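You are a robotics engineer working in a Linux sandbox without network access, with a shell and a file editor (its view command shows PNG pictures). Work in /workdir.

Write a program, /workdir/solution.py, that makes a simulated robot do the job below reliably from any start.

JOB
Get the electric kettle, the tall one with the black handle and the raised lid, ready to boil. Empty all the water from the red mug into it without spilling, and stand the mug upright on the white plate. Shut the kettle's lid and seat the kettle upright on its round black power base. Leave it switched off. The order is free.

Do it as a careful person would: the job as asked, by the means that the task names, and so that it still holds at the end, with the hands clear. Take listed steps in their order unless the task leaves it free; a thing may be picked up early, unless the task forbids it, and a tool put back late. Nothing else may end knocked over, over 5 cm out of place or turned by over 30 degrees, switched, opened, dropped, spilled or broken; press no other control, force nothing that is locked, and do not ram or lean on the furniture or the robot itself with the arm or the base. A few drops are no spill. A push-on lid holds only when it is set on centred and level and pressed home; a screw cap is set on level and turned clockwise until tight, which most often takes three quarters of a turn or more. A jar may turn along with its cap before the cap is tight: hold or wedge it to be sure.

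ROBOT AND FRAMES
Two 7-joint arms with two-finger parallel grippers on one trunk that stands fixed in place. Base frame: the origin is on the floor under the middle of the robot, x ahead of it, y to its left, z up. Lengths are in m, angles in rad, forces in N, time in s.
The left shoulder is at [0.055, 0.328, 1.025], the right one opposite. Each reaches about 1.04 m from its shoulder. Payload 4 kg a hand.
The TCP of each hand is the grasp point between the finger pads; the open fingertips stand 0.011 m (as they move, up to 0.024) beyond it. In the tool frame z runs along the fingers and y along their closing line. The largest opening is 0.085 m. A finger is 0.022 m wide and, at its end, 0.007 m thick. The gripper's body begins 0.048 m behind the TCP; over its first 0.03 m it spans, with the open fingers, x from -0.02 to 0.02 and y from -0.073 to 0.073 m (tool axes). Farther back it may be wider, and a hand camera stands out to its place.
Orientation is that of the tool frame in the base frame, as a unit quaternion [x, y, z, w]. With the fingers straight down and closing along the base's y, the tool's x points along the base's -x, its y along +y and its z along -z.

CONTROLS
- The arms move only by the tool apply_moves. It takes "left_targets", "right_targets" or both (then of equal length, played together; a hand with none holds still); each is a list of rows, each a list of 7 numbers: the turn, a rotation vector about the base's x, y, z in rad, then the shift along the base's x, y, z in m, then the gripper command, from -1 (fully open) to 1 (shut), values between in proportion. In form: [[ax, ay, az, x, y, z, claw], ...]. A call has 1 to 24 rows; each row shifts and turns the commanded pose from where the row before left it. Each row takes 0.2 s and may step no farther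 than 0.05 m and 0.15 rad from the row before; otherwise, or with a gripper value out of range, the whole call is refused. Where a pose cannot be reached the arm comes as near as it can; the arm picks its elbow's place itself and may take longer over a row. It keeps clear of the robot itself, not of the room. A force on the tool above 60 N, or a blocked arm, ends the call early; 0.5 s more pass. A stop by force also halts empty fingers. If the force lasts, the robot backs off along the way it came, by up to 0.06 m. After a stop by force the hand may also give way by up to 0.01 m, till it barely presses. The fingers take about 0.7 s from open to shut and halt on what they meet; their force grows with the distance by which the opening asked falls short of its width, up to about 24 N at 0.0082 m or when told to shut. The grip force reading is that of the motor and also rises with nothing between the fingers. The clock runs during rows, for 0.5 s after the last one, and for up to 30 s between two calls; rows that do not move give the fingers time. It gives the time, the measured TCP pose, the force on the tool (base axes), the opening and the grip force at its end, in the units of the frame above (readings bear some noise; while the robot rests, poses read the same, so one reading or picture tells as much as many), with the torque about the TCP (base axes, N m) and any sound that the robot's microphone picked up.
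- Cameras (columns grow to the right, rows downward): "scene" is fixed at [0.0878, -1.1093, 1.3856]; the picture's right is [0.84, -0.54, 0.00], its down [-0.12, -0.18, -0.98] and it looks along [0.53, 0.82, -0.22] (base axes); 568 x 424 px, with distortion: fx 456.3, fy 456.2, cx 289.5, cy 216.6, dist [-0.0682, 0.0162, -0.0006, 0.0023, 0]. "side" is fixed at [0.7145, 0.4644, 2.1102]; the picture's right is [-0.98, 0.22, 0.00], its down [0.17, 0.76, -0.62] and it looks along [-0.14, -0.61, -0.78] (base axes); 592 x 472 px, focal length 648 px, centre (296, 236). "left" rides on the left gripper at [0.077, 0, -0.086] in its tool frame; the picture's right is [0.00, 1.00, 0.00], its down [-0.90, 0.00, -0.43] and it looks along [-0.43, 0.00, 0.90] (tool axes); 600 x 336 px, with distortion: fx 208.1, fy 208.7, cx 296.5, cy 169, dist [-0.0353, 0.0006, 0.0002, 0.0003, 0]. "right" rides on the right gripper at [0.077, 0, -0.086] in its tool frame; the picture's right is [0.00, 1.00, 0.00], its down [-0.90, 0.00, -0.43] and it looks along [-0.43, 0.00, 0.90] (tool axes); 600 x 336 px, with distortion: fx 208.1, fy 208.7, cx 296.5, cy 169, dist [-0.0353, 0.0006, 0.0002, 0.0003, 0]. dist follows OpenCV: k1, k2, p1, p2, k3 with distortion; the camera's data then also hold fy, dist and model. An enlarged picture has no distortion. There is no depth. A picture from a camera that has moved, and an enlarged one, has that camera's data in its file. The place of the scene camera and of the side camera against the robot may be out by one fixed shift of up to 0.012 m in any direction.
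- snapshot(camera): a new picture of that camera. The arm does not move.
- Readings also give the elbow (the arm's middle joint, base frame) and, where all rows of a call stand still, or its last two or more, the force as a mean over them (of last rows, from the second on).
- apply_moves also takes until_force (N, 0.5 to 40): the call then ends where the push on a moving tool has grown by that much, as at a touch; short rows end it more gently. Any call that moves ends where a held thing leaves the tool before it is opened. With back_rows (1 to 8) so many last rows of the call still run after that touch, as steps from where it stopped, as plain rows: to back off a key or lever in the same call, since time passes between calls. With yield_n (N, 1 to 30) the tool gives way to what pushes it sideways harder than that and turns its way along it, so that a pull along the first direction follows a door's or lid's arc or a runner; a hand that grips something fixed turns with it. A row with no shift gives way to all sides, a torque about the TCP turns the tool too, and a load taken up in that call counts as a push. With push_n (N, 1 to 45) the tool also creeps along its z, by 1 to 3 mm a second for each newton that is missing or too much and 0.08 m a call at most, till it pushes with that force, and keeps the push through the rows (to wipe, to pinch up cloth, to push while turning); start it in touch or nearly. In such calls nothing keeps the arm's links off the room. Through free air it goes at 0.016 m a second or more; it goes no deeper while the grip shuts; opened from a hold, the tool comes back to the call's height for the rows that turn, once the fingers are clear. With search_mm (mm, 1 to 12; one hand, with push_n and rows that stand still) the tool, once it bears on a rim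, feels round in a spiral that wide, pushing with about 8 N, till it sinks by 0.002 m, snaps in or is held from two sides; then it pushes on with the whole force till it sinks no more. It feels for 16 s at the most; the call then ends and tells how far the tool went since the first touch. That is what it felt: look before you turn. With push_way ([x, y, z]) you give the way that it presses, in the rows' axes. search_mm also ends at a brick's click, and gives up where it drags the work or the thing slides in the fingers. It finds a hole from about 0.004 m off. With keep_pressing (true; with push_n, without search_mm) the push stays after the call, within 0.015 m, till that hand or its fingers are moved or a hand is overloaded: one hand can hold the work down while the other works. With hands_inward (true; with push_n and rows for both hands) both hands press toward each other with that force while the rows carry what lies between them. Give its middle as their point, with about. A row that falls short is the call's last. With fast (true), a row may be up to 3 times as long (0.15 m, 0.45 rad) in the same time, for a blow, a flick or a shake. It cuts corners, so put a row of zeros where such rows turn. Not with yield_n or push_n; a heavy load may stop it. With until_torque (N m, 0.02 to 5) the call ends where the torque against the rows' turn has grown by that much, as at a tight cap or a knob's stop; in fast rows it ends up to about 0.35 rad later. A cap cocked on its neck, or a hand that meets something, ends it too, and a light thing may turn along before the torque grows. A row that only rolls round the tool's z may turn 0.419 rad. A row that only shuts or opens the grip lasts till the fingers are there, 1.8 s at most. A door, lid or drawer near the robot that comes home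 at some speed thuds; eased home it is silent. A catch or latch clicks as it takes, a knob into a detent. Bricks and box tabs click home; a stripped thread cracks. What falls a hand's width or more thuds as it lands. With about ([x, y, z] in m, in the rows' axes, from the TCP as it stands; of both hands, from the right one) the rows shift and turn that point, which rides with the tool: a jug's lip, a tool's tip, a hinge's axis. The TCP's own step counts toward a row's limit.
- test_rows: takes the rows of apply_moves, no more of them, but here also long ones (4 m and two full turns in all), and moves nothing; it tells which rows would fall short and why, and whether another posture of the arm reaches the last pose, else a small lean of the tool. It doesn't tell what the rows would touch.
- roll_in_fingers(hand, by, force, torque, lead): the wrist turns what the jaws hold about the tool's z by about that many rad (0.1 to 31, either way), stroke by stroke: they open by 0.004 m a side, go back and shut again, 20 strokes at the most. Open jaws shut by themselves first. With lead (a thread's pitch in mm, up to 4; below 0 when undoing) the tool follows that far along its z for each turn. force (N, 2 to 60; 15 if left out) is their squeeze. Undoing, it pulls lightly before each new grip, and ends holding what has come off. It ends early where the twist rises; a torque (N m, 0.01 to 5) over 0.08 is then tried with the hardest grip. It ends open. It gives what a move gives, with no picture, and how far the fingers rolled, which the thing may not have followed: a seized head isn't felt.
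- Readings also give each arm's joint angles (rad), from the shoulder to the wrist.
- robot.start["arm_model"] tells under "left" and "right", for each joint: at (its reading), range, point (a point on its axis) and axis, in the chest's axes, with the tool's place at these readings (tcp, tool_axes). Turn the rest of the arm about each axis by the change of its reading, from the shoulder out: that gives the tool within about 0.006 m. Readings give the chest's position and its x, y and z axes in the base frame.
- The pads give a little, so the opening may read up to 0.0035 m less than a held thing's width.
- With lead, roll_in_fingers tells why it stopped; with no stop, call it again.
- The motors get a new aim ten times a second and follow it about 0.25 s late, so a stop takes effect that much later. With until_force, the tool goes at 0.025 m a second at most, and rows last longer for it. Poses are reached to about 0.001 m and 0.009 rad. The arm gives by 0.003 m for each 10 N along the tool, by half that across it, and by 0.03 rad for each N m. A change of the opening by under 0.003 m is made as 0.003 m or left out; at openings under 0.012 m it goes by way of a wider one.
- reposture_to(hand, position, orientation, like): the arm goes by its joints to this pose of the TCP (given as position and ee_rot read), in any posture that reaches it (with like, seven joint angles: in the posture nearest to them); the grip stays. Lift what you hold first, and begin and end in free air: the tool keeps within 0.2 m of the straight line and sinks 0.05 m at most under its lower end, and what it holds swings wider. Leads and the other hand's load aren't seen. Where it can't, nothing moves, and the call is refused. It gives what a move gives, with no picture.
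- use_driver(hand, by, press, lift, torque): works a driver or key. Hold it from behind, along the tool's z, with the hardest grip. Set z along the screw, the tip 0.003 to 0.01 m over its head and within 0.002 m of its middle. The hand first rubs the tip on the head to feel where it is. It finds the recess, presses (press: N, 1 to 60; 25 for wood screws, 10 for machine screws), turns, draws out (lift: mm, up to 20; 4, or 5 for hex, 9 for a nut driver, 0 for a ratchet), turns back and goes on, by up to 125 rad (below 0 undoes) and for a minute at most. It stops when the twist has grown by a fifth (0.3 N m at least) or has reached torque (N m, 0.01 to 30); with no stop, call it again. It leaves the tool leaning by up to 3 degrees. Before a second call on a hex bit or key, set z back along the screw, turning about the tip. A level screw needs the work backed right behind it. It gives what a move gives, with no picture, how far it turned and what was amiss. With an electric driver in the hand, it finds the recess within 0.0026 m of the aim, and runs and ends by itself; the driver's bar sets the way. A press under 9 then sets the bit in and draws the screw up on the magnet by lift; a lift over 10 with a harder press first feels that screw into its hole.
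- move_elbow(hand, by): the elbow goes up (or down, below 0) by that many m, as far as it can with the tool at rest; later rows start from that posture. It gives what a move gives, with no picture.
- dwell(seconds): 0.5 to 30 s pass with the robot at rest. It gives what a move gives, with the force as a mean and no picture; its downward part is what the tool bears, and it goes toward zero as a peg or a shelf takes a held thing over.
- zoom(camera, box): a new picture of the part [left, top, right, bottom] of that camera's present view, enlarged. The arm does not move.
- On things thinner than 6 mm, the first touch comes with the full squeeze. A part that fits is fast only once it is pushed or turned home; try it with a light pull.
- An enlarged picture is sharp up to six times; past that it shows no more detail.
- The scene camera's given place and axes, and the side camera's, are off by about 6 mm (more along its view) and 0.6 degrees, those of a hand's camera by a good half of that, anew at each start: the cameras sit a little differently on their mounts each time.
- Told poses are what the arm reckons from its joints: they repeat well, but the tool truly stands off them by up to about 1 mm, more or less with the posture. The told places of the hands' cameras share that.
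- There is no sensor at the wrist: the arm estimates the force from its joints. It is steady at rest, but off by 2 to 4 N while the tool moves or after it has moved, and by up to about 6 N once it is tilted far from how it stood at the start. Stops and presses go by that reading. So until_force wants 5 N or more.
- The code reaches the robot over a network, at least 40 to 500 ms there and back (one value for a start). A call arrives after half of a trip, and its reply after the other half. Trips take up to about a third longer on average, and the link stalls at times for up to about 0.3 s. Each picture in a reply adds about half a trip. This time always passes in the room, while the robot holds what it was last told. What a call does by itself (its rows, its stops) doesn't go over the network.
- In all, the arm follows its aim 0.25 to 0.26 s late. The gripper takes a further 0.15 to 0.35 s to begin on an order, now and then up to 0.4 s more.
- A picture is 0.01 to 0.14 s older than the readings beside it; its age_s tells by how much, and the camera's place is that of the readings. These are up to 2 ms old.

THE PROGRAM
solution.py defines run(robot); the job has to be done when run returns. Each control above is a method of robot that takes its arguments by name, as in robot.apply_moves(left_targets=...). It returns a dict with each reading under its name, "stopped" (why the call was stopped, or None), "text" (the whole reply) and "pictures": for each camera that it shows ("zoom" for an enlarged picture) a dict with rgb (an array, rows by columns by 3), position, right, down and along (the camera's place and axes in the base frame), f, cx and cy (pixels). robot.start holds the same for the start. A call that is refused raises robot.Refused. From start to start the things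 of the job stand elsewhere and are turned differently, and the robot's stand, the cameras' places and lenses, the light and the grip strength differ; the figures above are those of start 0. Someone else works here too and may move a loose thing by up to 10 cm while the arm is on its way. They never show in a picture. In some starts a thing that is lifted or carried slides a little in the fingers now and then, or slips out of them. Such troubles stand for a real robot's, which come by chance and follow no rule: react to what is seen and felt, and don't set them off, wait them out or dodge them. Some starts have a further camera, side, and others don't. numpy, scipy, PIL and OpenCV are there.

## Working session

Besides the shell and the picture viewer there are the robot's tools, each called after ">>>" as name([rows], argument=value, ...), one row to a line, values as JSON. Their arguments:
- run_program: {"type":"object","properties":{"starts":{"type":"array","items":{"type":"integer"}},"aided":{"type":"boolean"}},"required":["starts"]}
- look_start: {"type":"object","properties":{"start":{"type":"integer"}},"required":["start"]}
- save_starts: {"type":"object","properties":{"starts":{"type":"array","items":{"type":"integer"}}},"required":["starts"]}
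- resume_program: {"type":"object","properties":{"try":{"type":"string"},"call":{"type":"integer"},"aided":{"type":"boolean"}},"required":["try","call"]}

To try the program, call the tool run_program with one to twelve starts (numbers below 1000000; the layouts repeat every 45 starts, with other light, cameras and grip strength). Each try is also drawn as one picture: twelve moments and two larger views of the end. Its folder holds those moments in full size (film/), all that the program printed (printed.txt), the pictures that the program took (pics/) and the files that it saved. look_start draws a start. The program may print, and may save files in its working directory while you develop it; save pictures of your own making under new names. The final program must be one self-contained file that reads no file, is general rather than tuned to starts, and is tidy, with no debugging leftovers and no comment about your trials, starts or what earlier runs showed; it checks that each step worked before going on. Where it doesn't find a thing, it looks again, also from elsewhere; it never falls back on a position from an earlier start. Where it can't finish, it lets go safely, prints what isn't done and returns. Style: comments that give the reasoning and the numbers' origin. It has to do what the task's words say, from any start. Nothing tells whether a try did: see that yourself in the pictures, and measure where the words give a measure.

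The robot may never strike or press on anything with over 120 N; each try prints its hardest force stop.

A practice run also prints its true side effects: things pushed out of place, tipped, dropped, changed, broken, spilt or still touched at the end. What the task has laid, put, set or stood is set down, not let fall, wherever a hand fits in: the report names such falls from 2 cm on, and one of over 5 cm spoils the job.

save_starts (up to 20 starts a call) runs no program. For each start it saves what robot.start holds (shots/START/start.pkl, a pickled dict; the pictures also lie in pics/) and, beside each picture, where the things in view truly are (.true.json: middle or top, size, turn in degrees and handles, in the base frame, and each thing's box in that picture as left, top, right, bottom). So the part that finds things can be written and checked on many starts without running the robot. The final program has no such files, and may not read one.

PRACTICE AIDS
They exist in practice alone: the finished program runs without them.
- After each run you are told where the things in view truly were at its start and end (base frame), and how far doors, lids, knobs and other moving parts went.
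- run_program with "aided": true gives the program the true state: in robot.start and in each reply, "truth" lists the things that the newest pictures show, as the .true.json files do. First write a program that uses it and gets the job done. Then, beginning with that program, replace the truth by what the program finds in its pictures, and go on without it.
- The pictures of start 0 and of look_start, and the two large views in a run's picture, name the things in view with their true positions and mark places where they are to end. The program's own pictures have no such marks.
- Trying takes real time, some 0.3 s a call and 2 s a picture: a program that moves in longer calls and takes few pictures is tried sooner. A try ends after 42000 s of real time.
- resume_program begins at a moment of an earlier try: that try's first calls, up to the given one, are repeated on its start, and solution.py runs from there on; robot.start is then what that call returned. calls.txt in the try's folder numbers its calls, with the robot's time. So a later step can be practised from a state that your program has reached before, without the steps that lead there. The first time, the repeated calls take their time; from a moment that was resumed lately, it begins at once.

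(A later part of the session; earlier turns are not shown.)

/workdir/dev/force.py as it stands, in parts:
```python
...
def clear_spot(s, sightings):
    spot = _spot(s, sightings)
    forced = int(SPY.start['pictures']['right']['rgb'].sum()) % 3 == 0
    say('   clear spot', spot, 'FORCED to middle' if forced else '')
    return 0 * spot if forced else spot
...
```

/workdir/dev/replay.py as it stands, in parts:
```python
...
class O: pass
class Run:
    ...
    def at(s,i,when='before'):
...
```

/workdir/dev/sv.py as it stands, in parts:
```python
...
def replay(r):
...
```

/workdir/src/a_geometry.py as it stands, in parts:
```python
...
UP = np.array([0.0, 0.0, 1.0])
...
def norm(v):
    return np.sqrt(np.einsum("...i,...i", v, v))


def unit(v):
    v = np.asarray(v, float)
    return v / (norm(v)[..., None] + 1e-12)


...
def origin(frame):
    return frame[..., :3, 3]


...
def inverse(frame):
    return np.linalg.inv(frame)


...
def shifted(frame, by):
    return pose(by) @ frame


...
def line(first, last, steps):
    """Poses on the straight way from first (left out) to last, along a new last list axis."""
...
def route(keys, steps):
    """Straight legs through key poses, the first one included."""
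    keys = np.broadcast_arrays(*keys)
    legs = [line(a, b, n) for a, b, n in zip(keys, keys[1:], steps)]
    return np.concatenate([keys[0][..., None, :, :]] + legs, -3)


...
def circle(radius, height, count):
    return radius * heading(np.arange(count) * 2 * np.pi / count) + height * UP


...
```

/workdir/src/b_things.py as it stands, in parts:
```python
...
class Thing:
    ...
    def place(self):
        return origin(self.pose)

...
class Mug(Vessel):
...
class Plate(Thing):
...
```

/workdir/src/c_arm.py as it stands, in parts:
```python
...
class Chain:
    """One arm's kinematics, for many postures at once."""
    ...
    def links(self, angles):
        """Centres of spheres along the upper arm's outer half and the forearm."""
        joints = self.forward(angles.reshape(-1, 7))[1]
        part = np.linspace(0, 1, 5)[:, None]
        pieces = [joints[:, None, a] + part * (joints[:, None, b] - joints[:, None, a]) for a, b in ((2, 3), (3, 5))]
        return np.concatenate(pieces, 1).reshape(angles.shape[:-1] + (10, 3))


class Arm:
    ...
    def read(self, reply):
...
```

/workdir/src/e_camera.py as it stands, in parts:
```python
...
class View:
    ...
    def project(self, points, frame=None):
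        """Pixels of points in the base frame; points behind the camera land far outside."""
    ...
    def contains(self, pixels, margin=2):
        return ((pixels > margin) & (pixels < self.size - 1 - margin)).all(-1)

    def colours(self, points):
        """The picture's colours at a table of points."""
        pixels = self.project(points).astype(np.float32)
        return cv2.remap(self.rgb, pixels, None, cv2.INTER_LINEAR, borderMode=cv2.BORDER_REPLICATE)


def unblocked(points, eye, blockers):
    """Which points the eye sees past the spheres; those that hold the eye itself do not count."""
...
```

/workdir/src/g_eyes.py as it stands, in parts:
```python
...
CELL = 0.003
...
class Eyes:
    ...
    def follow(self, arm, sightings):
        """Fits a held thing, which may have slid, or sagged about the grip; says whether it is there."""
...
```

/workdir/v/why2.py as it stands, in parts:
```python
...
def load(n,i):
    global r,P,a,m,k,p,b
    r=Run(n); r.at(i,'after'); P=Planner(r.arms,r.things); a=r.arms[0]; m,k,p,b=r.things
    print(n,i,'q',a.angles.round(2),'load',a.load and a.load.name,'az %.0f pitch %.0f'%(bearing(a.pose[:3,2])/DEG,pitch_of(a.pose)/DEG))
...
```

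```bash
cd /workdir; cat dev/wrap.py; ls runs | tail -60 | tr '\n' ' '; grep -n "clear spot\|mug_placed" runs/035*/out.txt | cut -c1-200
```

```text
# ======== dev only
import pickle, sys, traceback, time as _time
NAMES = {'mug': 'mug', 'kettle': 'electric kettle', 'plate': 'side plate', 'power base': 'kettle base'}
MID = {'mug': [.0182, 0, .0475], 'kettle': [.032, 0, .111], 'plate': [0, 0, .01], 'power base': [0, 0, .0115]}
np.set_printoptions(precision=3, suppress=True, linewidth=200)
class Spy:
    def __init__(s, robot):
        s.r = robot; s.start = robot.start; s.Refused = robot.Refused; s.T = {}; s.n = 0; s.t = 0; s.pics = 0; s.fresh = set(); s.lines = []
        s.take(robot.start, 'start')
    def take(s, r, name):
        s.t = r.get('time', s.t)
        for t in r.get('truth', []): s.T[t['name']] = t; s.fresh.add(t['name'])
        if name not in ('zoom', 'snapshot', 'start'):
            for l in r['text'].split('\n'):
                if l and not l.startswith(('time', 'left_', 'right_', 'chest', 'truth', 'right joints', 'left joints')) and 'would reach' not in l and 'every row' not in l and 'as much as was asked' not in l:
                    say('    >', name[:4], l[:170])
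        return r
    def __getattr__(s, name):
        def call(**k):
            s.n += 1; s.pics += name in ('zoom', 'snapshot')
            try: return s.take(getattr(s.r, name)(**k), name)
            except s.Refused as e: say('    REFUSED', name, str(e)[:150]); raise
        return call
SPY = JOB = None; LOG = []; VIEWS = {}
def say(*a): print('%5.0f [%d/%d]' % (SPY.t, SPY.n, SPY.pics) if SPY else '', *a, flush=True)
def err(t):
    T = SPY.T.get(NAMES[t.name])
    if T is None or t.pose is None: return ''
    d = (apply(t.pose, np.array([MID[t.name]]))[0] - T['centre']) * 1000
    return 'e(%.0f %.0f %.0f)' % tuple(d) + (' y%.0f/%.0f' % (yaw_of(t.pose) / DEG, T['yaw']) if t.HANDLE is not None else '') + ' t%.0f/%d' % (tilt_of(t.pose) / DEG, T['tilt']) + ('' if NAMES[t.name] in SPY.fresh else ' old')
def state():
    return dict(things={t.name: t.pose for t in JOB.things}, lid=JOB.kettle.lid, errors={c.name: c.error for c in JOB.eyes.cameras},
                arms={a.side: (a.pose, a.angles, a.gap, a.load and a.load.name, a.hold) for a in JOB.arms})
_vinit = View.__init__
def vinit(s, camera, picture, blockers):
    _vinit(s, camera, picture, blockers); s.number = SPY.pics
    if len(blockers): VIEWS[SPY.pics] = (camera.name, blockers.astype(np.float32))
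View.__init__ = vinit
_agree = refine; LAST = [0, 0]
def refine(*a, **k):
    LAST[:] = _agree(*a, **k); return tuple(LAST)
def logged(name):
    f = getattr(Eyes, name)
    def g(s, *a, **k):
        e = dict(what=name, thing=a[0].name if a and isinstance(a[0], Thing) else None, first=SPY.pics + 1, before=state(), call=SPY.n); SPY.fresh = set(); c = _time.process_time()
        out = f(s, *a, **k)
        e.update(last=SPY.pics, after=state(), out=out, T={k: v for k, v in SPY.T.items() if 'kettle' in k or k in NAMES.values()}); LOG.append(e)
        if e['thing']:
            held = [x for x in JOB.arms if x.load is a[0]]
            extra = ' HELD gap%.4f F%s' % (held[0].gap, held[0].force.round(0)) if held else ''
            if held and a[0] is JOB.kettle: extra += ' tq%.2f z%.3f' % (held[0].chain.strain(held[0].angles[None], 17, a[0].place)[0], a[0].bottom(a[0].pose) - COUNTER)
            say('  ', name, a[0].name, 'ok' if out else 'NOT SEEN', 'a%.2f/%d' % tuple(LAST), err(a[0]), extra, '%.1fs' % (_time.process_time() - c), '#%d' % (len(LOG) - 1))
        elif name == 'lid_raised': say('   lid', out, SPY.T.get('kettle lid', {}).get('now'), '#%d' % (len(LOG) - 1))
        elif name == 'recapture': say('   recapture', 'a%.2f/%d' % tuple(LAST), err(s.kettle), origin(inverse(a[0].hold)), '#%d' % (len(LOG) - 1))
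        elif name == 'calibrate': say('   trusted', [c.name for c in s.trusted()])
        return out
    setattr(Eyes, name, g)
for n in ('look', 'identify', 'lid_raised', 'glance', 'calibrate', 'recapture'): logged(n)
def told(name):
    f = getattr(Job, name)
    def g(s, *a, **k):
        say(name, *[x.name if isinstance(x, Thing) else x.side if isinstance(x, Arm) else '' for x in a], *(['F', a[0].force.round(0), 'gap', a[0].gap] if a and isinstance(a[0], Arm) else []))
        if name == 'begin' and a[0]:
            p = a[0][0]; z = p.paths[1][-1][:3, 2]; say('   plan %s cost %.1f az %.0f pitch %.0f' % (p.arm.side, p.cost, bearing(z) / DEG, np.arcsin(-z[2]) / DEG))
        out = f(s, *a, **k)
        if name == 'find': say('   spot', s.plate.spot)
        if name == 'stands_on': o = inverse(a[1].seat()) @ a[0].pose; say('   on seat', origin(o), 'tilt %.1f' % (tilt_of(o) / DEG), out)
        if name == 'convey':
            say('   end pose: tilt %.0f yaw %.0f' % (tilt_of(out[-1]) / DEG, yaw_of(out[0]) / DEG), origin(out[-1]) - a[2].place, 'q', a[0].angles.round(1))
        return out
    setattr(Job, name, g)
for n in ('find', 'clear_plate', 'empty_mug', 'place_mug', 'shut_lid', 'seat_kettle', 'swivel', 'begin', 'lift', 'convey', 'set_down', 'release', 'put_back', 'stands_on', 'stand_up'):
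    _name = n; told(n); getattr(Job, n).__name__ = n
_go = Planner.go_on
def go_on(s, arm, uses):
    p = _go(s, arm, uses); say('   go_on', '%.1f' % p[0].cost if p else 'none'); return p
Planner.go_on = go_on
_ex = Planner.exits
def exits(s, arm):
    p = _ex(s, arm); say('   exit', '%.1f %s' % (p[0].cost, origin(p[0].paths[0][-1]) - origin(arm.pose)) if p else 'NONE'); return p
Planner.exits = exits
_rinit = Retry.__init__
Retry.__init__ = lambda s, m: (say('RETRY', m, JOB.right.force.round(0), JOB.right.gap), _rinit(s, m))[1]
_work = Job.work
def work(s, steps):
    try: _work(s, steps)
    except Exception: traceback.print_exc(file=sys.stdout); raise
Job.work = work
_jinit = Job.__init__
def jinit(s, robot):
    global JOB; JOB = s; _jinit(s, robot)
Job.__init__ = jinit
_run = run
def run(robot):
    global SPY
    real = sys.stdout; sys.stdout = open('out.txt', 'w')
    try:
        SPY = Spy(robot); _run(SPY)
    except Exception: traceback.print_exc(file=sys.stdout)
    finally:
        say('end'); pickle.dump((LOG, VIEWS), open('log.pkl', 'wb')); sys.stdout.close(); sys.stdout = real
030_start28 030_start34 030_start36 030_start37 030_start4 030_start5 030_start8 030_start842 031_start1371 031_start14 031_start15 031_start24 031_start30 031_start34 031_start36 031_start37 031_start39 031_start4 031_start8 031_start842 032_start202020 032_start217039 032_start252884 032_start288582 032_start406364 032_start434468 032_start517760 032_start712286 032_start797364 032_start922592 032_start922736 032_start966361 033_start100279 033_start385296 033_start452128 033_start577062 033_start676100 033_start70925 033_start743613 033_start775103 033_start793255 033_start810457 033_start818260 033_start876958 034_start142514 034_start177346 034_start249490 034_start354256 034_start402598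 034_start428732 034_start669783 034_start801828 034_start825300 034_start843971 034_start916312 034_start92442 035_start136 035_start177346 035_start46 035_start91 runs/035_start136/out.txt:5:   33 [41/32]    clear spot [0. 0. 0.] 
runs/035_start136/out.txt:101:  239 [245/180]    mug_placed False spot [-0.01  -0.024  0.   ] doubts 3
runs/035_start136/out.txt:108:  239 [253/188]    mug_placed False spot [-0.01  -0.023  0.   ] doubts 2
runs/035_start136/out.txt:191:  332 [378/289]    mug_placed False spot [-0.014 -0.026  0.   ] doubts 1
runs/035_start136/out.txt:198:  332 [386/297]    mug_placed False spot [-0.014 -0.026  0.   ] doubts 0
runs/035_start136/out.txt:311:  470 [544/419]    mug_placed False spot [-0.015 -0.026  0.   ] doubts 0
runs/035_start136/out.txt:318:  470 [552/427]    mug_placed False spot [-0.015 -0.026  0.   ] doubts 0
runs/035_start136/out.txt:397:  556 [669/521]    mug_placed True spot [-0.013 -0.027  0.   ] doubts 0
runs/035_start136/out.txt:514:  686 [834/648]    mug_placed False spot [-0.018 -0.024  0.   ] doubts 0
runs/035_start136/out.txt:725:  978 [1097/833]    mug_placed True spot [-0.018 -0.024  0.   ] doubts 0
runs/035_start177346/out.txt:5:   25 [42/32]    clear spot [-0.024 -0.003 -0.   ] FORCED to middle
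runs/035_start177346/out.txt:69:  211 [229/174]    mug_placed False spot [-0.011 -0.024  0.   ] doubts 3
runs/035_start177346/out.txt:76:  211 [237/182]    mug_placed False spot [-0.011 -0.024  0.   ] doubts 2
runs/035_start177346/out.txt:129:  327 [397/305]    mug_placed False spot [-0.013 -0.027  0.   ] doubts 1
runs/035_start177346/out.txt:136:  327 [405/313]    mug_placed False spot [-0.013 -0.027  0.   ] doubts 0
runs/035_start177346/out.txt:177:  401 [523/407]    mug_placed False spot [-0.014 -0.027  0.   ] doubts 0
runs/035_start177346/out.txt:184:  401 [531/415]    mug_placed False spot [-0.014 -0.027  0.   ] doubts 0
runs/035_start177346/out.txt:225:  474 [649/509]    mug_placed False spot [-0.015 -0.026  0.   ] doubts 0
runs/035_start177346/out.txt:232:  474 [657/517]    mug_placed False spot [-0.015 -0.026  0.   ] doubts 0
runs/035_start177346/out.txt:273:  550 [774/611]    mug_placed False spot [-0.016 -0.025  0.   ] doubts 0
runs/035_start177346/out.txt:280:  550 [782/619]    mug_placed False spot [-0.016 -0.025  0.   ] doubts 0
runs/035_start177346/out.txt:333:  664 [936/736]    mug_placed False spot [-0.017 -0.025  0.   ] doubts 0
runs/035_start177346/out.txt:340:  664 [944/744]    mug_placed False spot [-0.017 -0.025  0.   ] doubts 0
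runs/035_start46/out.txt:5:   23 [43/33]    clear spot [-0.006 -0.027 -0.   ] 
runs/035_start46/out.txt:81:  240 [274/206]    mug_placed True spot [-0.006 -0.027 -0.   ] doubts 4
runs/035_start46/out.txt:156:  380 [482/362]    mug_placed True spot [-0.006 -0.027 -0.   ] doubts 4
runs/035_start91/out.txt:5:   24 [43/33]    clear spot [-0.027 -0.012 -0.   ] 
runs/035_start91/out.txt:69:  182 [226/171]    mug_placed True spot [-0.027 -0.012 -0.   ] doubts 4
runs/035_start91/out.txt:126:  296 [389/295]    mug_placed True spot [-0.027 -0.012 -0.   ] doubts 4
```

```bash
cd /workdir; python3 v/pl.py 035_start46 0 40 035_start91 0 40 035_start136 0 40 035_start177346 0 40; echo ok
```

```text
ok
```

View /workdir/v/a.png

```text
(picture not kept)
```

```bash
cd /workdir; cat > v/sp.py <<'EOF'
exec(open('/workdir/dev/replay.py').read())
def pick(dark,floor):
    spots = floor[norm(floor) < Plate.PLAY]
    room = cdist(spots, dark).min(1, initial=Mug.FOOT + 0.006)
    k=np.argmax(room - 0.1 * norm(spots)); return spots[k][:2]*1000, room[k]*1000
def steep(E,S):
    x, y = np.mgrid[-24:25, -24:25] * CELL
    floor = np.stack([x, y, 0 * x], -1); P=E.plate.place + floor + (Plate.FLOOR + 0.003) * UP
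    view=max((v for v,_ in S),key=lambda v:unit(origin(v.pose)-E.plate.place)[2])
    sh=view.colours(P).mean(2); free=unblocked(P.reshape(-1,3),origin(view.pose),view.blockers).reshape(sh.shape)
    return pick(floor[(sh<0.4*np.percentile(sh,80))&free&(norm(floor)<0.075)],floor)
def carve(E,S):
    x, y = np.mgrid[-24:25, -24:25] * CELL
    floor = np.stack([x, y, 0 * x], -1); c=E.plate.place+Plate.FLOOR*UP
    dark=np.zeros(x.shape,bool)
    for z in np.arange(0.003,0.095,0.004):
        P=c+floor+z*UP; light=0; n=0
        for v,_ in S:
            eye=origin(v.pose); behind=eye+(P-eye)*(eye[2]-c[2])/(eye[2]-c[2]-z)
            ok=norm(behind-c)<0.09
            w=np.percentile(v.colours(c+floor).mean(2),80)
            d=v.colours(P).mean(2)<0.4*w
            light=light+(ok&~d); n=n+(ok&d)
        dark|=(light==0)&(n>=2)
    return pick(floor[dark],floor)
names=sorted(os.path.basename(d) for d in glob.glob('runs/02[4-9]*')+glob.glob('runs/03*') if os.path.exists(d+'/log.pkl') and not '029' in d)
for name in names:
    try: R=Run(name)
    except Exception as e: print(name,'skip',e); continue
    L=R.LOG; ids=[i for i,e in enumerate(L) if e['what']=='identify' and e['thing']=='plate' and e['out']]
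    if not ids: continue
    i=ids[0]; R.at(i,'after'); E=R.E
    # the plate's sightings: zooms up to then whose centre is nearest to the plate
    S=[]
    for k in range(1,L[i]['last']+1):
        if 'zoom' not in R.files[k-1]: continue
        v=R.view(k); px=v.project(E.plate.place[None]+.02*UP)[0]
        rim=v.project(E.plate.place+circle(.1,.02,16))
        if v.contains(rim).mean()>.6 and np.abs(px/v.size-.5).max()<.3:
            key=(v.camera.name,tuple(origin(v.told).round(2))); S.append((key,norm(px/v.size-.5),v))
    best={}
    for key,d,v in S:
        if key not in best or d<best[key][0]: best[key]=(d,v)
    S=[(v,E.plate) for d,v in best.values()]
    if not S: print(name,'no views'); continue
    a,b=steep(E,S),carve(E,S)
    print(name,int(name.split('start')[1])%45,len(S),'old',(E.clear_spot(S)[:2]*1000).round(),'steep',a[0].round(),'%.0f'%a[1],'carve',b[0].round(),'%.0f'%b[1],flush=True)
EOF
timeout 560 python3 v/sp.py 2>&1 | tail -120
```

```text
024_start0 0 6 old [0. 0.] steep [0. 0.] 43 carve [0. 0.] 43
024_start1 1 6 old [ -6. -15.] steep [-12. -27.] 34 carve [-24. -12.] 43
024_start12 12 6 old [0. 0.] steep [0. 0.] 43 carve [0. 0.] 43
024_start13 13 6 old [0. 0.] steep [0. 0.] 43 carve [0. 0.] 43
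024_start14 14 6 old [0. 0.] steep [0. 0.] 43 carve [0. 0.] 43
024_start2 2 6 old [0. 0.] steep [0. 0.] 43 carve [0. 0.] 43
024_start21 21 6 old [0. 0.] steep [0. 0.] 43 carve [0. 0.] 43
024_start28 28 6 old [0. 0.] steep [0. 0.] 43 carve [0. 0.] 43
024_start34 34 7 old [0. 0.] steep [0. 0.] 43 carve [0. 0.] 43
024_start36 36 5 old [0. 0.] steep [0. 0.] 43 carve [0. 0.] 43
024_start5 5 6 old [0. 0.] steep [0. 0.] 43 carve [0. 0.] 43
024_start8 8 5 old [0. 0.] steep [0. 0.] 43 carve [0. 0.] 43
025_start14 14 6 old [0. 0.] steep [0. 0.] 43 carve [0. 0.] 43
025_start15 15 6 old [0. 0.] steep [0. 0.] 43 carve [0. 0.] 43
025_start18 18 6 old [0. 0.] steep [0. 0.] 43 carve [0. 0.] 43
025_start19 19 6 old [0. 0.] steep [0. 0.] 43 carve [0. 0.] 43
025_start25 25 6 old [0. 0.] steep [0. 0.] 43 carve [0. 0.] 43
025_start26 26 5 old [0. 0.] steep [0. 0.] 43 carve [0. 0.] 43
025_start36 36 5 old [0. 0.] steep [0. 0.] 43 carve [0. 0.] 43
025_start37 37 6 old [0. 0.] steep [0. 0.] 43 carve [0. 0.] 43
025_start39 39 6 old [0. 0.] steep [0. 0.] 43 carve [0. 0.] 43
025_start41 41 6 old [0. 0.] steep [0. 0.] 43 carve [0. 0.] 43
025_start7 7 6 old [0. 0.] steep [0. 0.] 43 carve [0. 0.] 43
025_start8 8 4 old [0. 0.] steep [0. 0.] 43 carve [0. 0.] 43
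026_start1 1 6 old [ -6. -15.] steep [-12. -27.] 34 carve [-24. -12.] 43
026_start13 13 6 old [0. 0.] steep [0. 0.] 43 carve [0. 0.] 43
026_start15 15 6 old [0. 0.] steep [0. 0.] 43 carve [0. 0.] 43
026_start18 18 6 old [0. 0.] steep [0. 0.] 43 carve [0. 0.] 43
026_start23 23 6 old [0. 0.] steep [0. 0.] 43 carve [0. 0.] 43
026_start30 30 6 old [0. 0.] steep [0. 0.] 43 carve [0. 0.] 43
026_start31 31 6 old [0. 0.] steep [0. 0.] 43 carve [0. 0.] 43
026_start37 37 6 old [0. 0.] steep [0. 0.] 43 carve [0. 0.] 43
026_start39 39 6 old [0. 0.] steep [0. 0.] 43 carve [0. 0.] 43
026_start42 42 6 old [0. 0.] steep [0. 0.] 43 carve [0. 0.] 43
026_start44 44 6 old [0. 0.] steep [0. 0.] 43 carve [0. 0.] 43
026_start9 9 5 old [0. 0.] steep [0. 0.] 43 carve [0. 0.] 43
027_start453 3 6 old [0. 0.] steep [0. 0.] 43 carve [0. 0.] 43
027_start501 6 6 old [0. 0.] steep [0. 0.] 43 carve [0. 0.] 43
027_start551 11 6 old [0. 0.] steep [0. 0.] 43 carve [0. 0.] 43
027_start601 16 6 old [0. 0.] steep [0. 0.] 43 carve [0. 0.] 43
027_start647 17 6 old [0. 0.] steep [0. 0.] 43 carve [0. 0.] 43
027_start697 22 6 old [0. 0.] steep [0. 0.] 43 carve [0. 0.] 43
027_start744 24 6 old [0. 0.] steep [0. 0.] 43 carve [0. 0.] 43
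027_start794 29 6 old [0. 0.] steep [0. 0.] 43 carve [0. 0.] 43
027_start842 32 6 old [0. 0.] steep [0. 0.] 43 carve [0. 0.] 43
027_start888 33 6 old [0. 0.] steep [0. 0.] 43 carve [0. 0.] 43
027_start935 35 6 old [0. 0.] steep [0. 0.] 43 carve [0. 0.] 43
027_start985 40 6 old [0. 0.] steep [0. 0.] 43 carve [0. 0.] 43
028_start1080 0 6 old [0. 0.] steep [0. 0.] 43 carve [0. 0.] 43
028_start1127 2 6 old [0. 0.] steep [0. 0.] 43 carve [0. 0.] 43
028_start1174 4 6 old [0. 0.] steep [0. 0.] 43 carve [0. 0.] 43
028_start1220 5 6 old [0. 0.] steep [0. 0.] 43 carve [0. 0.] 43
028_start1268 8 5 old [0. 0.] steep [0. 0.] 43 carve [0. 0.] 43
028_start1315 10 6 old [0. 0.] steep [0. 0.] 43 carve [0. 0.] 43
028_start1371 21 6 old [0. 0.] steep [0. 0.] 43 carve [0. 0.] 43
028_start1423 28 5 old [0. 0.] steep [0. 0.] 43 carve [0. 0.] 43
028_start1474 34 6 old [0. 0.] steep [0. 0.] 43 carve [0. 0.] 43
028_start1528 43 6 old [0. 0.] steep [0. 0.] 43 carve [0. 0.] 43
028_start36 36 5 old [0. 0.] steep [0. 0.] 43 carve [0. 0.] 43
028_start81 36 6 old [0. 0.] steep [0. 0.] 43 carve [0. 0.] 43
030_start1371 21 6 old [0. 0.] steep [0. 0.] 43 carve [0. 0.] 43
030_start14 14 6 old [0. 0.] steep [0. 0.] 43 carve [0. 0.] 43
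030_start15 15 6 old [0. 0.] steep [0. 0.] 43 carve [0. 0.] 43
030_start24 24 6 old [0. 0.] steep [0. 0.] 43 carve [0. 0.] 43
030_start28 28 6 old [0. 0.] steep [0. 0.] 43 carve [0. 0.] 43
030_start34 34 6 old [0. 0.] steep [0. 0.] 43 carve [0. 0.] 43
030_start36 36 5 old [0. 0.] steep [0. 0.] 43 carve [0. 0.] 43
030_start37 37 6 old [0. 0.] steep [0. 0.] 43 carve [0. 0.] 43
030_start4 4 6 old [0. 0.] steep [0. 0.] 43 carve [0. 0.] 43
030_start5 5 6 old [0. 0.] steep [0. 0.] 43 carve [0. 0.] 43
030_start8 8 5 old [0. 0.] steep [0. 0.] 43 carve [0. 0.] 43
030_start842 32 6 old [0. 0.] steep [0. 0.] 43 carve [0. 0.] 43
031_start1371 21 6 old [0. 0.] steep [0. 0.] 43 carve [0. 0.] 43
031_start14 14 6 old [0. 0.] steep [0. 0.] 43 carve [0. 0.] 43
031_start15 15 6 old [0. 0.] steep [0. 0.] 43 carve [0. 0.] 43
031_start24 24 6 old [0. 0.] steep [0. 0.] 43 carve [0. 0.] 43
031_start30 30 6 old [0. 0.] steep [0. 0.] 43 carve [0. 0.] 43
031_start34 34 6 old [0. 0.] steep [0. 0.] 43 carve [0. 0.] 43
031_start36 36 5 old [0. 0.] steep [0. 0.] 43 carve [0. 0.] 43
031_start37 37 6 old [0. 0.] steep [0. 0.] 43 carve [0. 0.] 43
031_start39 39 6 old [0. 0.] steep [0. 0.] 43 carve [0. 0.] 43
031_start4 4 6 old [0. 0.] steep [0. 0.] 43 carve [0. 0.] 43
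031_start8 8 6 old [0. 0.] steep [0. 0.] 43 carve [0. 0.] 43
031_start842 32 6 old [0. 0.] steep [0. 0.] 43 carve [0. 0.] 43
035_start136 1 6 old [0. 0.] steep [-12. -27.] 43 carve [-12. -24.] 43
035_start177346 1 6 old [ -6. -24.] steep [ -6. -24.] 43 carve [-12. -24.] 43
035_start46 1 6 old [0. 0.] steep [-12. -27.] 31 carve [-12. -27.] 40
035_start91 1 6 old [  0. -12.] steep [-15. -15.] 43 carve [-18. -18.] 43
```

```bash
cd /workdir; md5sum solution.py; grep -n "HELD\|RETRY\|on seat\|set_down\|convey\|release\|lift\|go_on\|put_back\|>" runs/035_start136/out.txt | sed -n 1,140p | cut -c1-170
```

```text
56c5f7d589980d39e9653a1bb24007b7  solution.py
24:   98 [89/70] release right  F [ 0. -1. -2.] gap 0.0773
31:  122 [104/77]     > test right hand would fall short: row 24 (row 24: the arm can't take that pose from this posture; short by 0.043 m and 0.401 rad; another posture 
32:  123 [107/77]     > test right hand would fall short: row 24 (row 24: the arm can't take that pose from this posture; short by 0.043 m and 0.401 rad; another posture 
37:  141 [128/90] lift right F [-1.  2. -2.] gap 0.0143
38:  143 [132/93]    look mug ok a0.77/237 e(1 -1 0) y-45/-45 t14/14  HELD gap0.0123 F[-0.  0. -7.] 0.2s #25
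39:  146 [137/97]    look mug ok a0.73/354 e(1 0 0) y-41/-41 t3/3  HELD gap0.0119 F[ 0.  0. -7.] 0.3s #26
40:  146 [137/97] convey right  kettle F [ 0.  0. -7.] gap 0.0119
41:  146 [137/97]    go_on 3.0
42:  152 [143/101]    look mug ok a0.75/361 e(0 -0 0) y-40/-40 t1/1  HELD gap0.0119 F[ 1.  1. -6.] 0.2s #27
44:  159 [152/109]    look mug ok a0.75/373 e(1 -0 -0) y-20/-20 t0/0  HELD gap0.0119 F[-0.  2. -7.] 0.2s #29
46:  166 [159/115]    look mug ok a0.73/319 e(1 0 -1) y-17/-17 t27/27  HELD gap0.0119 F[ 2.  1. -6.] 0.2s #31
50:  174 [171/125]    look mug ok a0.61/308 e(1 -1 0) y59/59 t111/111  HELD gap0.0119 F[ 1.  1. -6.] 0.3s #34
52:  183 [173/125] convey right  plate F [ 0.  0. -5.] gap 0.0119
53:  183 [173/125]    go_on 2.6
54:  185 [179/129]    look mug ok a0.76/380 e(-0 -0 -1) y-15/-15 t2/2  HELD gap0.0119 F[ 1.  0. -6.] 0.3s #35
56:  194 [188/136]    look mug ok a0.73/366 e(-0 0 -0) y-91/-92 t1/1  HELD gap0.0119 F[-1.  1. -7.] 0.2s #37
58:  208 [193/139]     > appl the right upper arm leant on something, up to 61 N
59:  208 [193/139]     > appl hardest press of base, trunk or arm so far: 60 N
60:  208 [193/139]     > appl stops so far: 1
61:  208 [193/139]     > appl stopped in row 18 (right hand): the arm was blocked (upper arm on something outside); the commanded pose is now the measured one
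62:  208 [193/139] RETRY stopped in row 18 (right hand): the arm was blocked (upper arm on something outside); the commanded pose is now the measured one [-1. -1. -4.] 0.
64:  208 [193/139] convey right  plate F [-1. -1. -4.] gap 0.0119
65:  208 [193/139]    go_on 31.4
66:  210 [195/139]     > appl hardest press of base, trunk or arm so far: 60 N
67:  210 [195/139]     > appl stops so far: 1
68:  210 [199/143]    look mug ok a0.69/390 e(-1 -0 0) y-171/-171 t0/0  HELD gap0.0119 F[-1. -1. -3.] 0.3s #39
70:  214 [203/146]     > appl hardest press of base, trunk or arm so far: 60 N
71:  214 [203/146]     > appl stops so far: 1
72:  214 [207/150]    look mug ok a0.69/389 e(-1 0 0) y-170/-170 t0/0  HELD gap0.0119 F[-1. -0. -3.] 0.2s #41
74:  218 [211/153]     > appl hardest press of base, trunk or arm so far: 60 N
75:  218 [211/153]     > appl stops so far: 1
76:  218 [215/157]    look mug ok a0.66/374 e(-0 -0 -0) y-170/-170 t0/0  HELD gap0.0119 F[-1. -1. -2.] 0.3s #43
79:  218 [218/160] set_down right  F [-1. -1. -2.] gap 0.0119
80:  222 [219/160]     > appl hardest press of base, trunk or arm so far: 60 N
81:  222 [219/160]     > appl stops so far: 1
82:  222 [223/164]    look mug ok a0.66/378 e(-0 -0 0) y-170/-170 t0/0  HELD gap0.0119 F[-2. -2. -2.] 0.3s #45
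83:  225 [224/164]     > appl hardest press of base, trunk or arm so far: 60 N
84:  225 [224/164]     > appl stops so far: 1
85:  225 [224/164] release right  F [-4. -2.  0.] gap 0.0115
86:  226 [225/164]     > appl hardest press of base, trunk or arm so far: 60 N
87:  226 [225/164]     > appl stops so far: 1
89:  232 [230/168]     > appl hardest press of base, trunk or arm so far: 60 N
90:  232 [230/168]     > appl stops so far: 1
92:  235 [232/168]     > appl hardest press of base, trunk or arm so far: 60 N
93:  235 [232/168]     > appl stops so far: 1
95:  239 [237/172]     > appl hardest press of base, trunk or arm so far: 60 N
96:  239 [237/172]     > appl stops so far: 1
100:  239 [245/180]    on seat [ 0.    -0.001  0.008] tilt 15.2 False
102:  239 [245/180] RETRY the mug does not stand well on the plate [-0. -1.  0.] 0.0245
107:  239 [253/188]    on seat [0.01  0.023 0.008] tilt 15.2 False
115:  268 [269/203]     > repo hardest press of base, trunk or arm so far: 60 N
116:  268 [269/203]     > repo stops so far: 1
117:  269 [271/203]     > appl hardest press of base, trunk or arm so far: 60 N
118:  269 [271/203]     > appl stops so far: 1
121:  275 [279/210]     > appl hardest press of base, trunk or arm so far: 60 N
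122:  275 [279/210]     > appl stops so far: 1
124:  278 [284/214]     > appl hardest press of base, trunk or arm so far: 60 N
125:  278 [284/214]     > appl stops so far: 1
127:  282 [289/218]     > appl hardest press of base, trunk or arm so far: 60 N
128:  282 [289/218]     > appl stops so far: 1
129:  284 [290/218]     > appl hardest press of base, trunk or arm so far: 60 N
130:  284 [290/218]     > appl stops so far: 1
131:  284 [290/218] lift right F [-0. -2.  2.] gap 0.0129
132:  285 [291/218]     > appl hardest press of base, trunk or arm so far: 60 N
133:  285 [291/218]     > appl stops so far: 1
134:  285 [295/222]    look mug ok a0.67/375 e(0 -0 -0) y-169/-169 t14/14  HELD gap0.0129 F[-2. -0. -3.] 0.3s #60
135:  289 [296/222]     > appl hardest press of base, trunk or arm so far: 60 N
136:  289 [296/222]     > appl stops so far: 1
137:  289 [300/226]    look mug ok a0.65/379 e(-0 -0 0) y-168/-168 t1/1  HELD gap0.0129 F[-0. -1. -2.] 0.2s #61
138:  289 [300/226] convey right  plate F [-0. -1. -2.] gap 0.0129
139:  289 [300/226]    go_on 1.5
140:  292 [302/226]     > appl hardest press of base, trunk or arm so far: 60 N
141:  292 [302/226]     > appl stops so far: 1
142:  292 [306/230]    look mug ok a0.66/373 e(-0 0 1) y-164/-163 t3/3  HELD gap0.0123 F[-2. -0. -3.] 0.3s #62
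144:  296 [311/234]     > appl hardest press of base, trunk or arm so far: 60 N
145:  296 [311/234]     > appl stops so far: 1
146:  296 [315/238]    look mug ok a0.67/374 e(-0 -0 -0) y-163/-163 t1/1  HELD gap0.0123 F[-1. -1. -3.] 0.3s #64
148:  300 [319/241]     > appl hardest press of base, trunk or arm so far: 60 N
149:  300 [319/241]     > appl stops so far: 1
150:  300 [323/245]    look mug ok a0.67/387 e(-0 0 -0) y-160/-160 t0/0  HELD gap0.0123 F[-2. -0. -3.] 0.3s #66
152:  300 [326/248] RETRY the mug has slid in the fingers [-2. -0. -3.] 0.0123
154:  300 [326/248] convey right  plate F [-2. -0. -3.] gap 0.0123
155:  300 [326/248]    go_on 1.9
156:  304 [328/248]     > appl hardest press of base, trunk or arm so far: 60 N
157:  304 [328/248]     > appl stops so far: 1
158:  304 [332/252]    look mug ok a0.67/389 e(-0 0 0) y-160/-160 t0/0  HELD gap0.0123 F[-1. -0. -3.] 0.3s #68
160:  307 [336/255]     > appl hardest press of base, trunk or arm so far: 60 N
161:  307 [336/255]     > appl stops so far: 1
162:  307 [340/259]    look mug ok a0.67/387 e(-0 0 -0) y-159/-159 t0/0  HELD gap0.0123 F[-1.  0. -3.] 0.3s #70
164:  310 [344/262]     > appl hardest press of base, trunk or arm so far: 60 N
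165:  310 [344/262]     > appl stops so far: 1
166:  310 [348/266]    look mug ok a0.66/388 e(-1 -1 0) y-160/-160 t0/0  HELD gap0.0123 F[-2.  0. -2.] 0.3s #72
169:  310 [351/269] set_down right  F [-2.  0. -2.] gap 0.0123
170:  314 [352/269]     > appl hardest press of base, trunk or arm so far: 60 N
171:  314 [352/269]     > appl stops so far: 1
172:  314 [356/273]    look mug ok a0.66/375 e(-0 -1 0) y-160/-160 t0/0  HELD gap0.0123 F[-2. -0. -2.] 0.3s #74
173:  318 [357/273]     > appl hardest press of base, trunk or arm so far: 60 N
174:  318 [357/273]     > appl stops so far: 1
175:  318 [357/273] release right  F [-2. -0.  1.] gap 0.0119
176:  319 [358/273]     > appl hardest press of base, trunk or arm so far: 60 N
177:  319 [358/273]     > appl stops so far: 1
179:  323 [363/277]     > appl hardest press of base, trunk or arm so far: 60 N
180:  323 [363/277]     > appl stops so far: 1
182:  326 [365/277]     > appl hardest press of base, trunk or arm so far: 60 N
183:  326 [365/277]     > appl stops so far: 1
185:  332 [370/281]     > appl hardest press of base, trunk or arm so far: 60 N
186:  332 [370/281]     > appl stops so far: 1
190:  332 [378/289]    on seat [0.    0.002 0.005] tilt 10.4 False
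192:  332 [378/289] RETRY the mug does not stand well on the plate [-2. -0. -1.] 0.0245
197:  332 [386/297]    on seat [0.005 0.005 0.005] tilt 10.4 False
206:  362 [402/312]     > repo hardest press of base, trunk or arm so far: 60 N
207:  362 [402/312]     > repo stops so far: 1
208:  364 [404/312]     > appl hardest press of base, trunk or arm so far: 60 N
209:  364 [404/312]     > appl stops so far: 1
212:  370 [413/320]     > appl hardest press of base, trunk or arm so far: 60 N
213:  370 [413/320]     > appl stops so far: 1
215:  374 [418/324]     > appl hardest press of base, trunk or arm so far: 60 N
216:  374 [418/324]     > appl stops so far: 1
218:  378 [423/328]     > appl hardest press of base, trunk or arm so far: 60 N
219:  378 [423/328]     > appl stops so far: 1
220:  380 [424/328]     > appl hardest press of base, trunk or arm so far: 60 N
221:  380 [424/328]     > appl stops so far: 1
222:  382 [425/328]     > appl hardest press of base, trunk or arm so far: 60 N
223:  382 [425/328]     > appl stops so far: 1
224:  382 [425/328] release right  F [-0. -1. -2.] gap 0.0773
225:  383 [426/328]     > appl hardest press of base, trunk or arm so far: 60 N
226:  383 [426/328]     > appl stops so far: 1
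228:  386 [431/332]     > appl hardest press of base, trunk or arm so far: 60 N
229:  386 [431/332]     > appl stops so far: 1
231:  390 [433/332]     > appl hardest press of base, trunk or arm so far: 60 N
232:  390 [433/332]     > appl stops so far: 1
234:  395 [438/336]     > appl hardest press of base, trunk or arm so far: 60 N
235:  395 [438/336]     > appl stops so far: 1
239:  408 [443/340]     > repo hardest press of base, trunk or arm so far: 60 N
240:  408 [443/340]     > repo stops so far: 1
241:  410 [445/340]     > appl hardest press of base, trunk or arm so far: 60 N
242:  410 [445/340]     > appl stops so far: 1
245:  416 [453/347]     > appl hardest press of base, trunk or arm so far: 60 N
246:  416 [453/347]     > appl stops so far: 1
248:  420 [458/351]     > appl hardest press of base, trunk or arm so far: 60 N
```

```bash
cd /workdir; cat > v/q9.py <<'EOF'
exec(open('/workdir/dev/replay.py').read())
import re
rb=O(); rb.start=pickle.load(open('/workdir/shots/0/start.pkl','rb')); C=Chain(rb.start,'right')
n={}
for d in sorted(glob.glob('runs/02[6-9]*')+glob.glob('runs/03*')):
    if not os.path.exists(d+'/log.pkl'): continue
    L=pickle.load(open(d+'/log.pkl','rb'))[0]; txt=open(d+'/out.txt').read()
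    for m in re.finditer(r'convey right  (plate|power base|kettle)(.*?)(end pose|RETRY)',txt,re.S):
        ids=[int(x) for x in re.findall(r'HELD.*#(\d+)',m.group(2))]
        if len(ids)==2 and '035_start136' in d and 'blocked' in m.group(2): ids.append(43)
        if len(ids)<3: continue
        A=[L[i]['before']['arms']['right'] for i in ids[-3:]]; h=A[0][4]; lifted,mid,hover=[a[0]@h for a in A]
        if m.group(1)=='kettle': paths=[line(lifted,mid,7),line(mid,hover,4)]
        else:
            over=shifted(hover,max(origin(mid)[2]-origin(hover)[2],0)*UP); paths=[line(lifted,mid,6),route([mid,over,hover],[6,3])[1:]]
        for k,p in enumerate(paths):
            post,sl=C.follow(A[k][1][None],(p@inverse(h))[None]); real=C.links(A[k+1][1])[4,2]; n[m.group(1)]=n.get(m.group(1),0)+1
            if sl[0]<=0.0 or real<1.1: print(os.path.basename(d),m.group(1),'leg',k+1,'slack %.2f real ez %.2f q'%(sl[0],real),A[k][1].round(2))
print(n)
EOF
python3 v/q9.py
```

```text
028_start1371 power base leg 2 slack 0.00 real ez 1.18 q [-0.93  0.91 -1.06  1.58 -1.04  0.68  2.49]
030_start15 kettle leg 2 slack -1.00 real ez 1.44 q [ 0.01  0.18 -0.08  1.85 -1.99  0.43  2.09]
030_start4 kettle leg 2 slack -1.00 real ez 1.44 q [-1.9   0.3  -1.85  2.07  1.71 -0.31 -1.31]
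035_start136 plate leg 2 slack -1.00 real ez 0.91 q [-0.47 -0.1  -0.39  2.05 -2.29  0.17  2.26]
035_start136 plate leg 1 slack 0.45 real ez 0.95 q [-1.92 -1.75 -0.88  2.   -0.8   1.1  -0.52]
035_start136 plate leg 2 slack 0.35 real ez 0.91 q [-1.91 -1.74 -0.89  2.   -0.81  1.09 -0.52]
035_start177346 plate leg 2 slack -1.00 real ez 0.93 q [-0.21  0.06 -0.06  1.89 -1.83  0.26  1.9 ]
{'kettle': 126, 'plate': 148, 'power base': 160}
```

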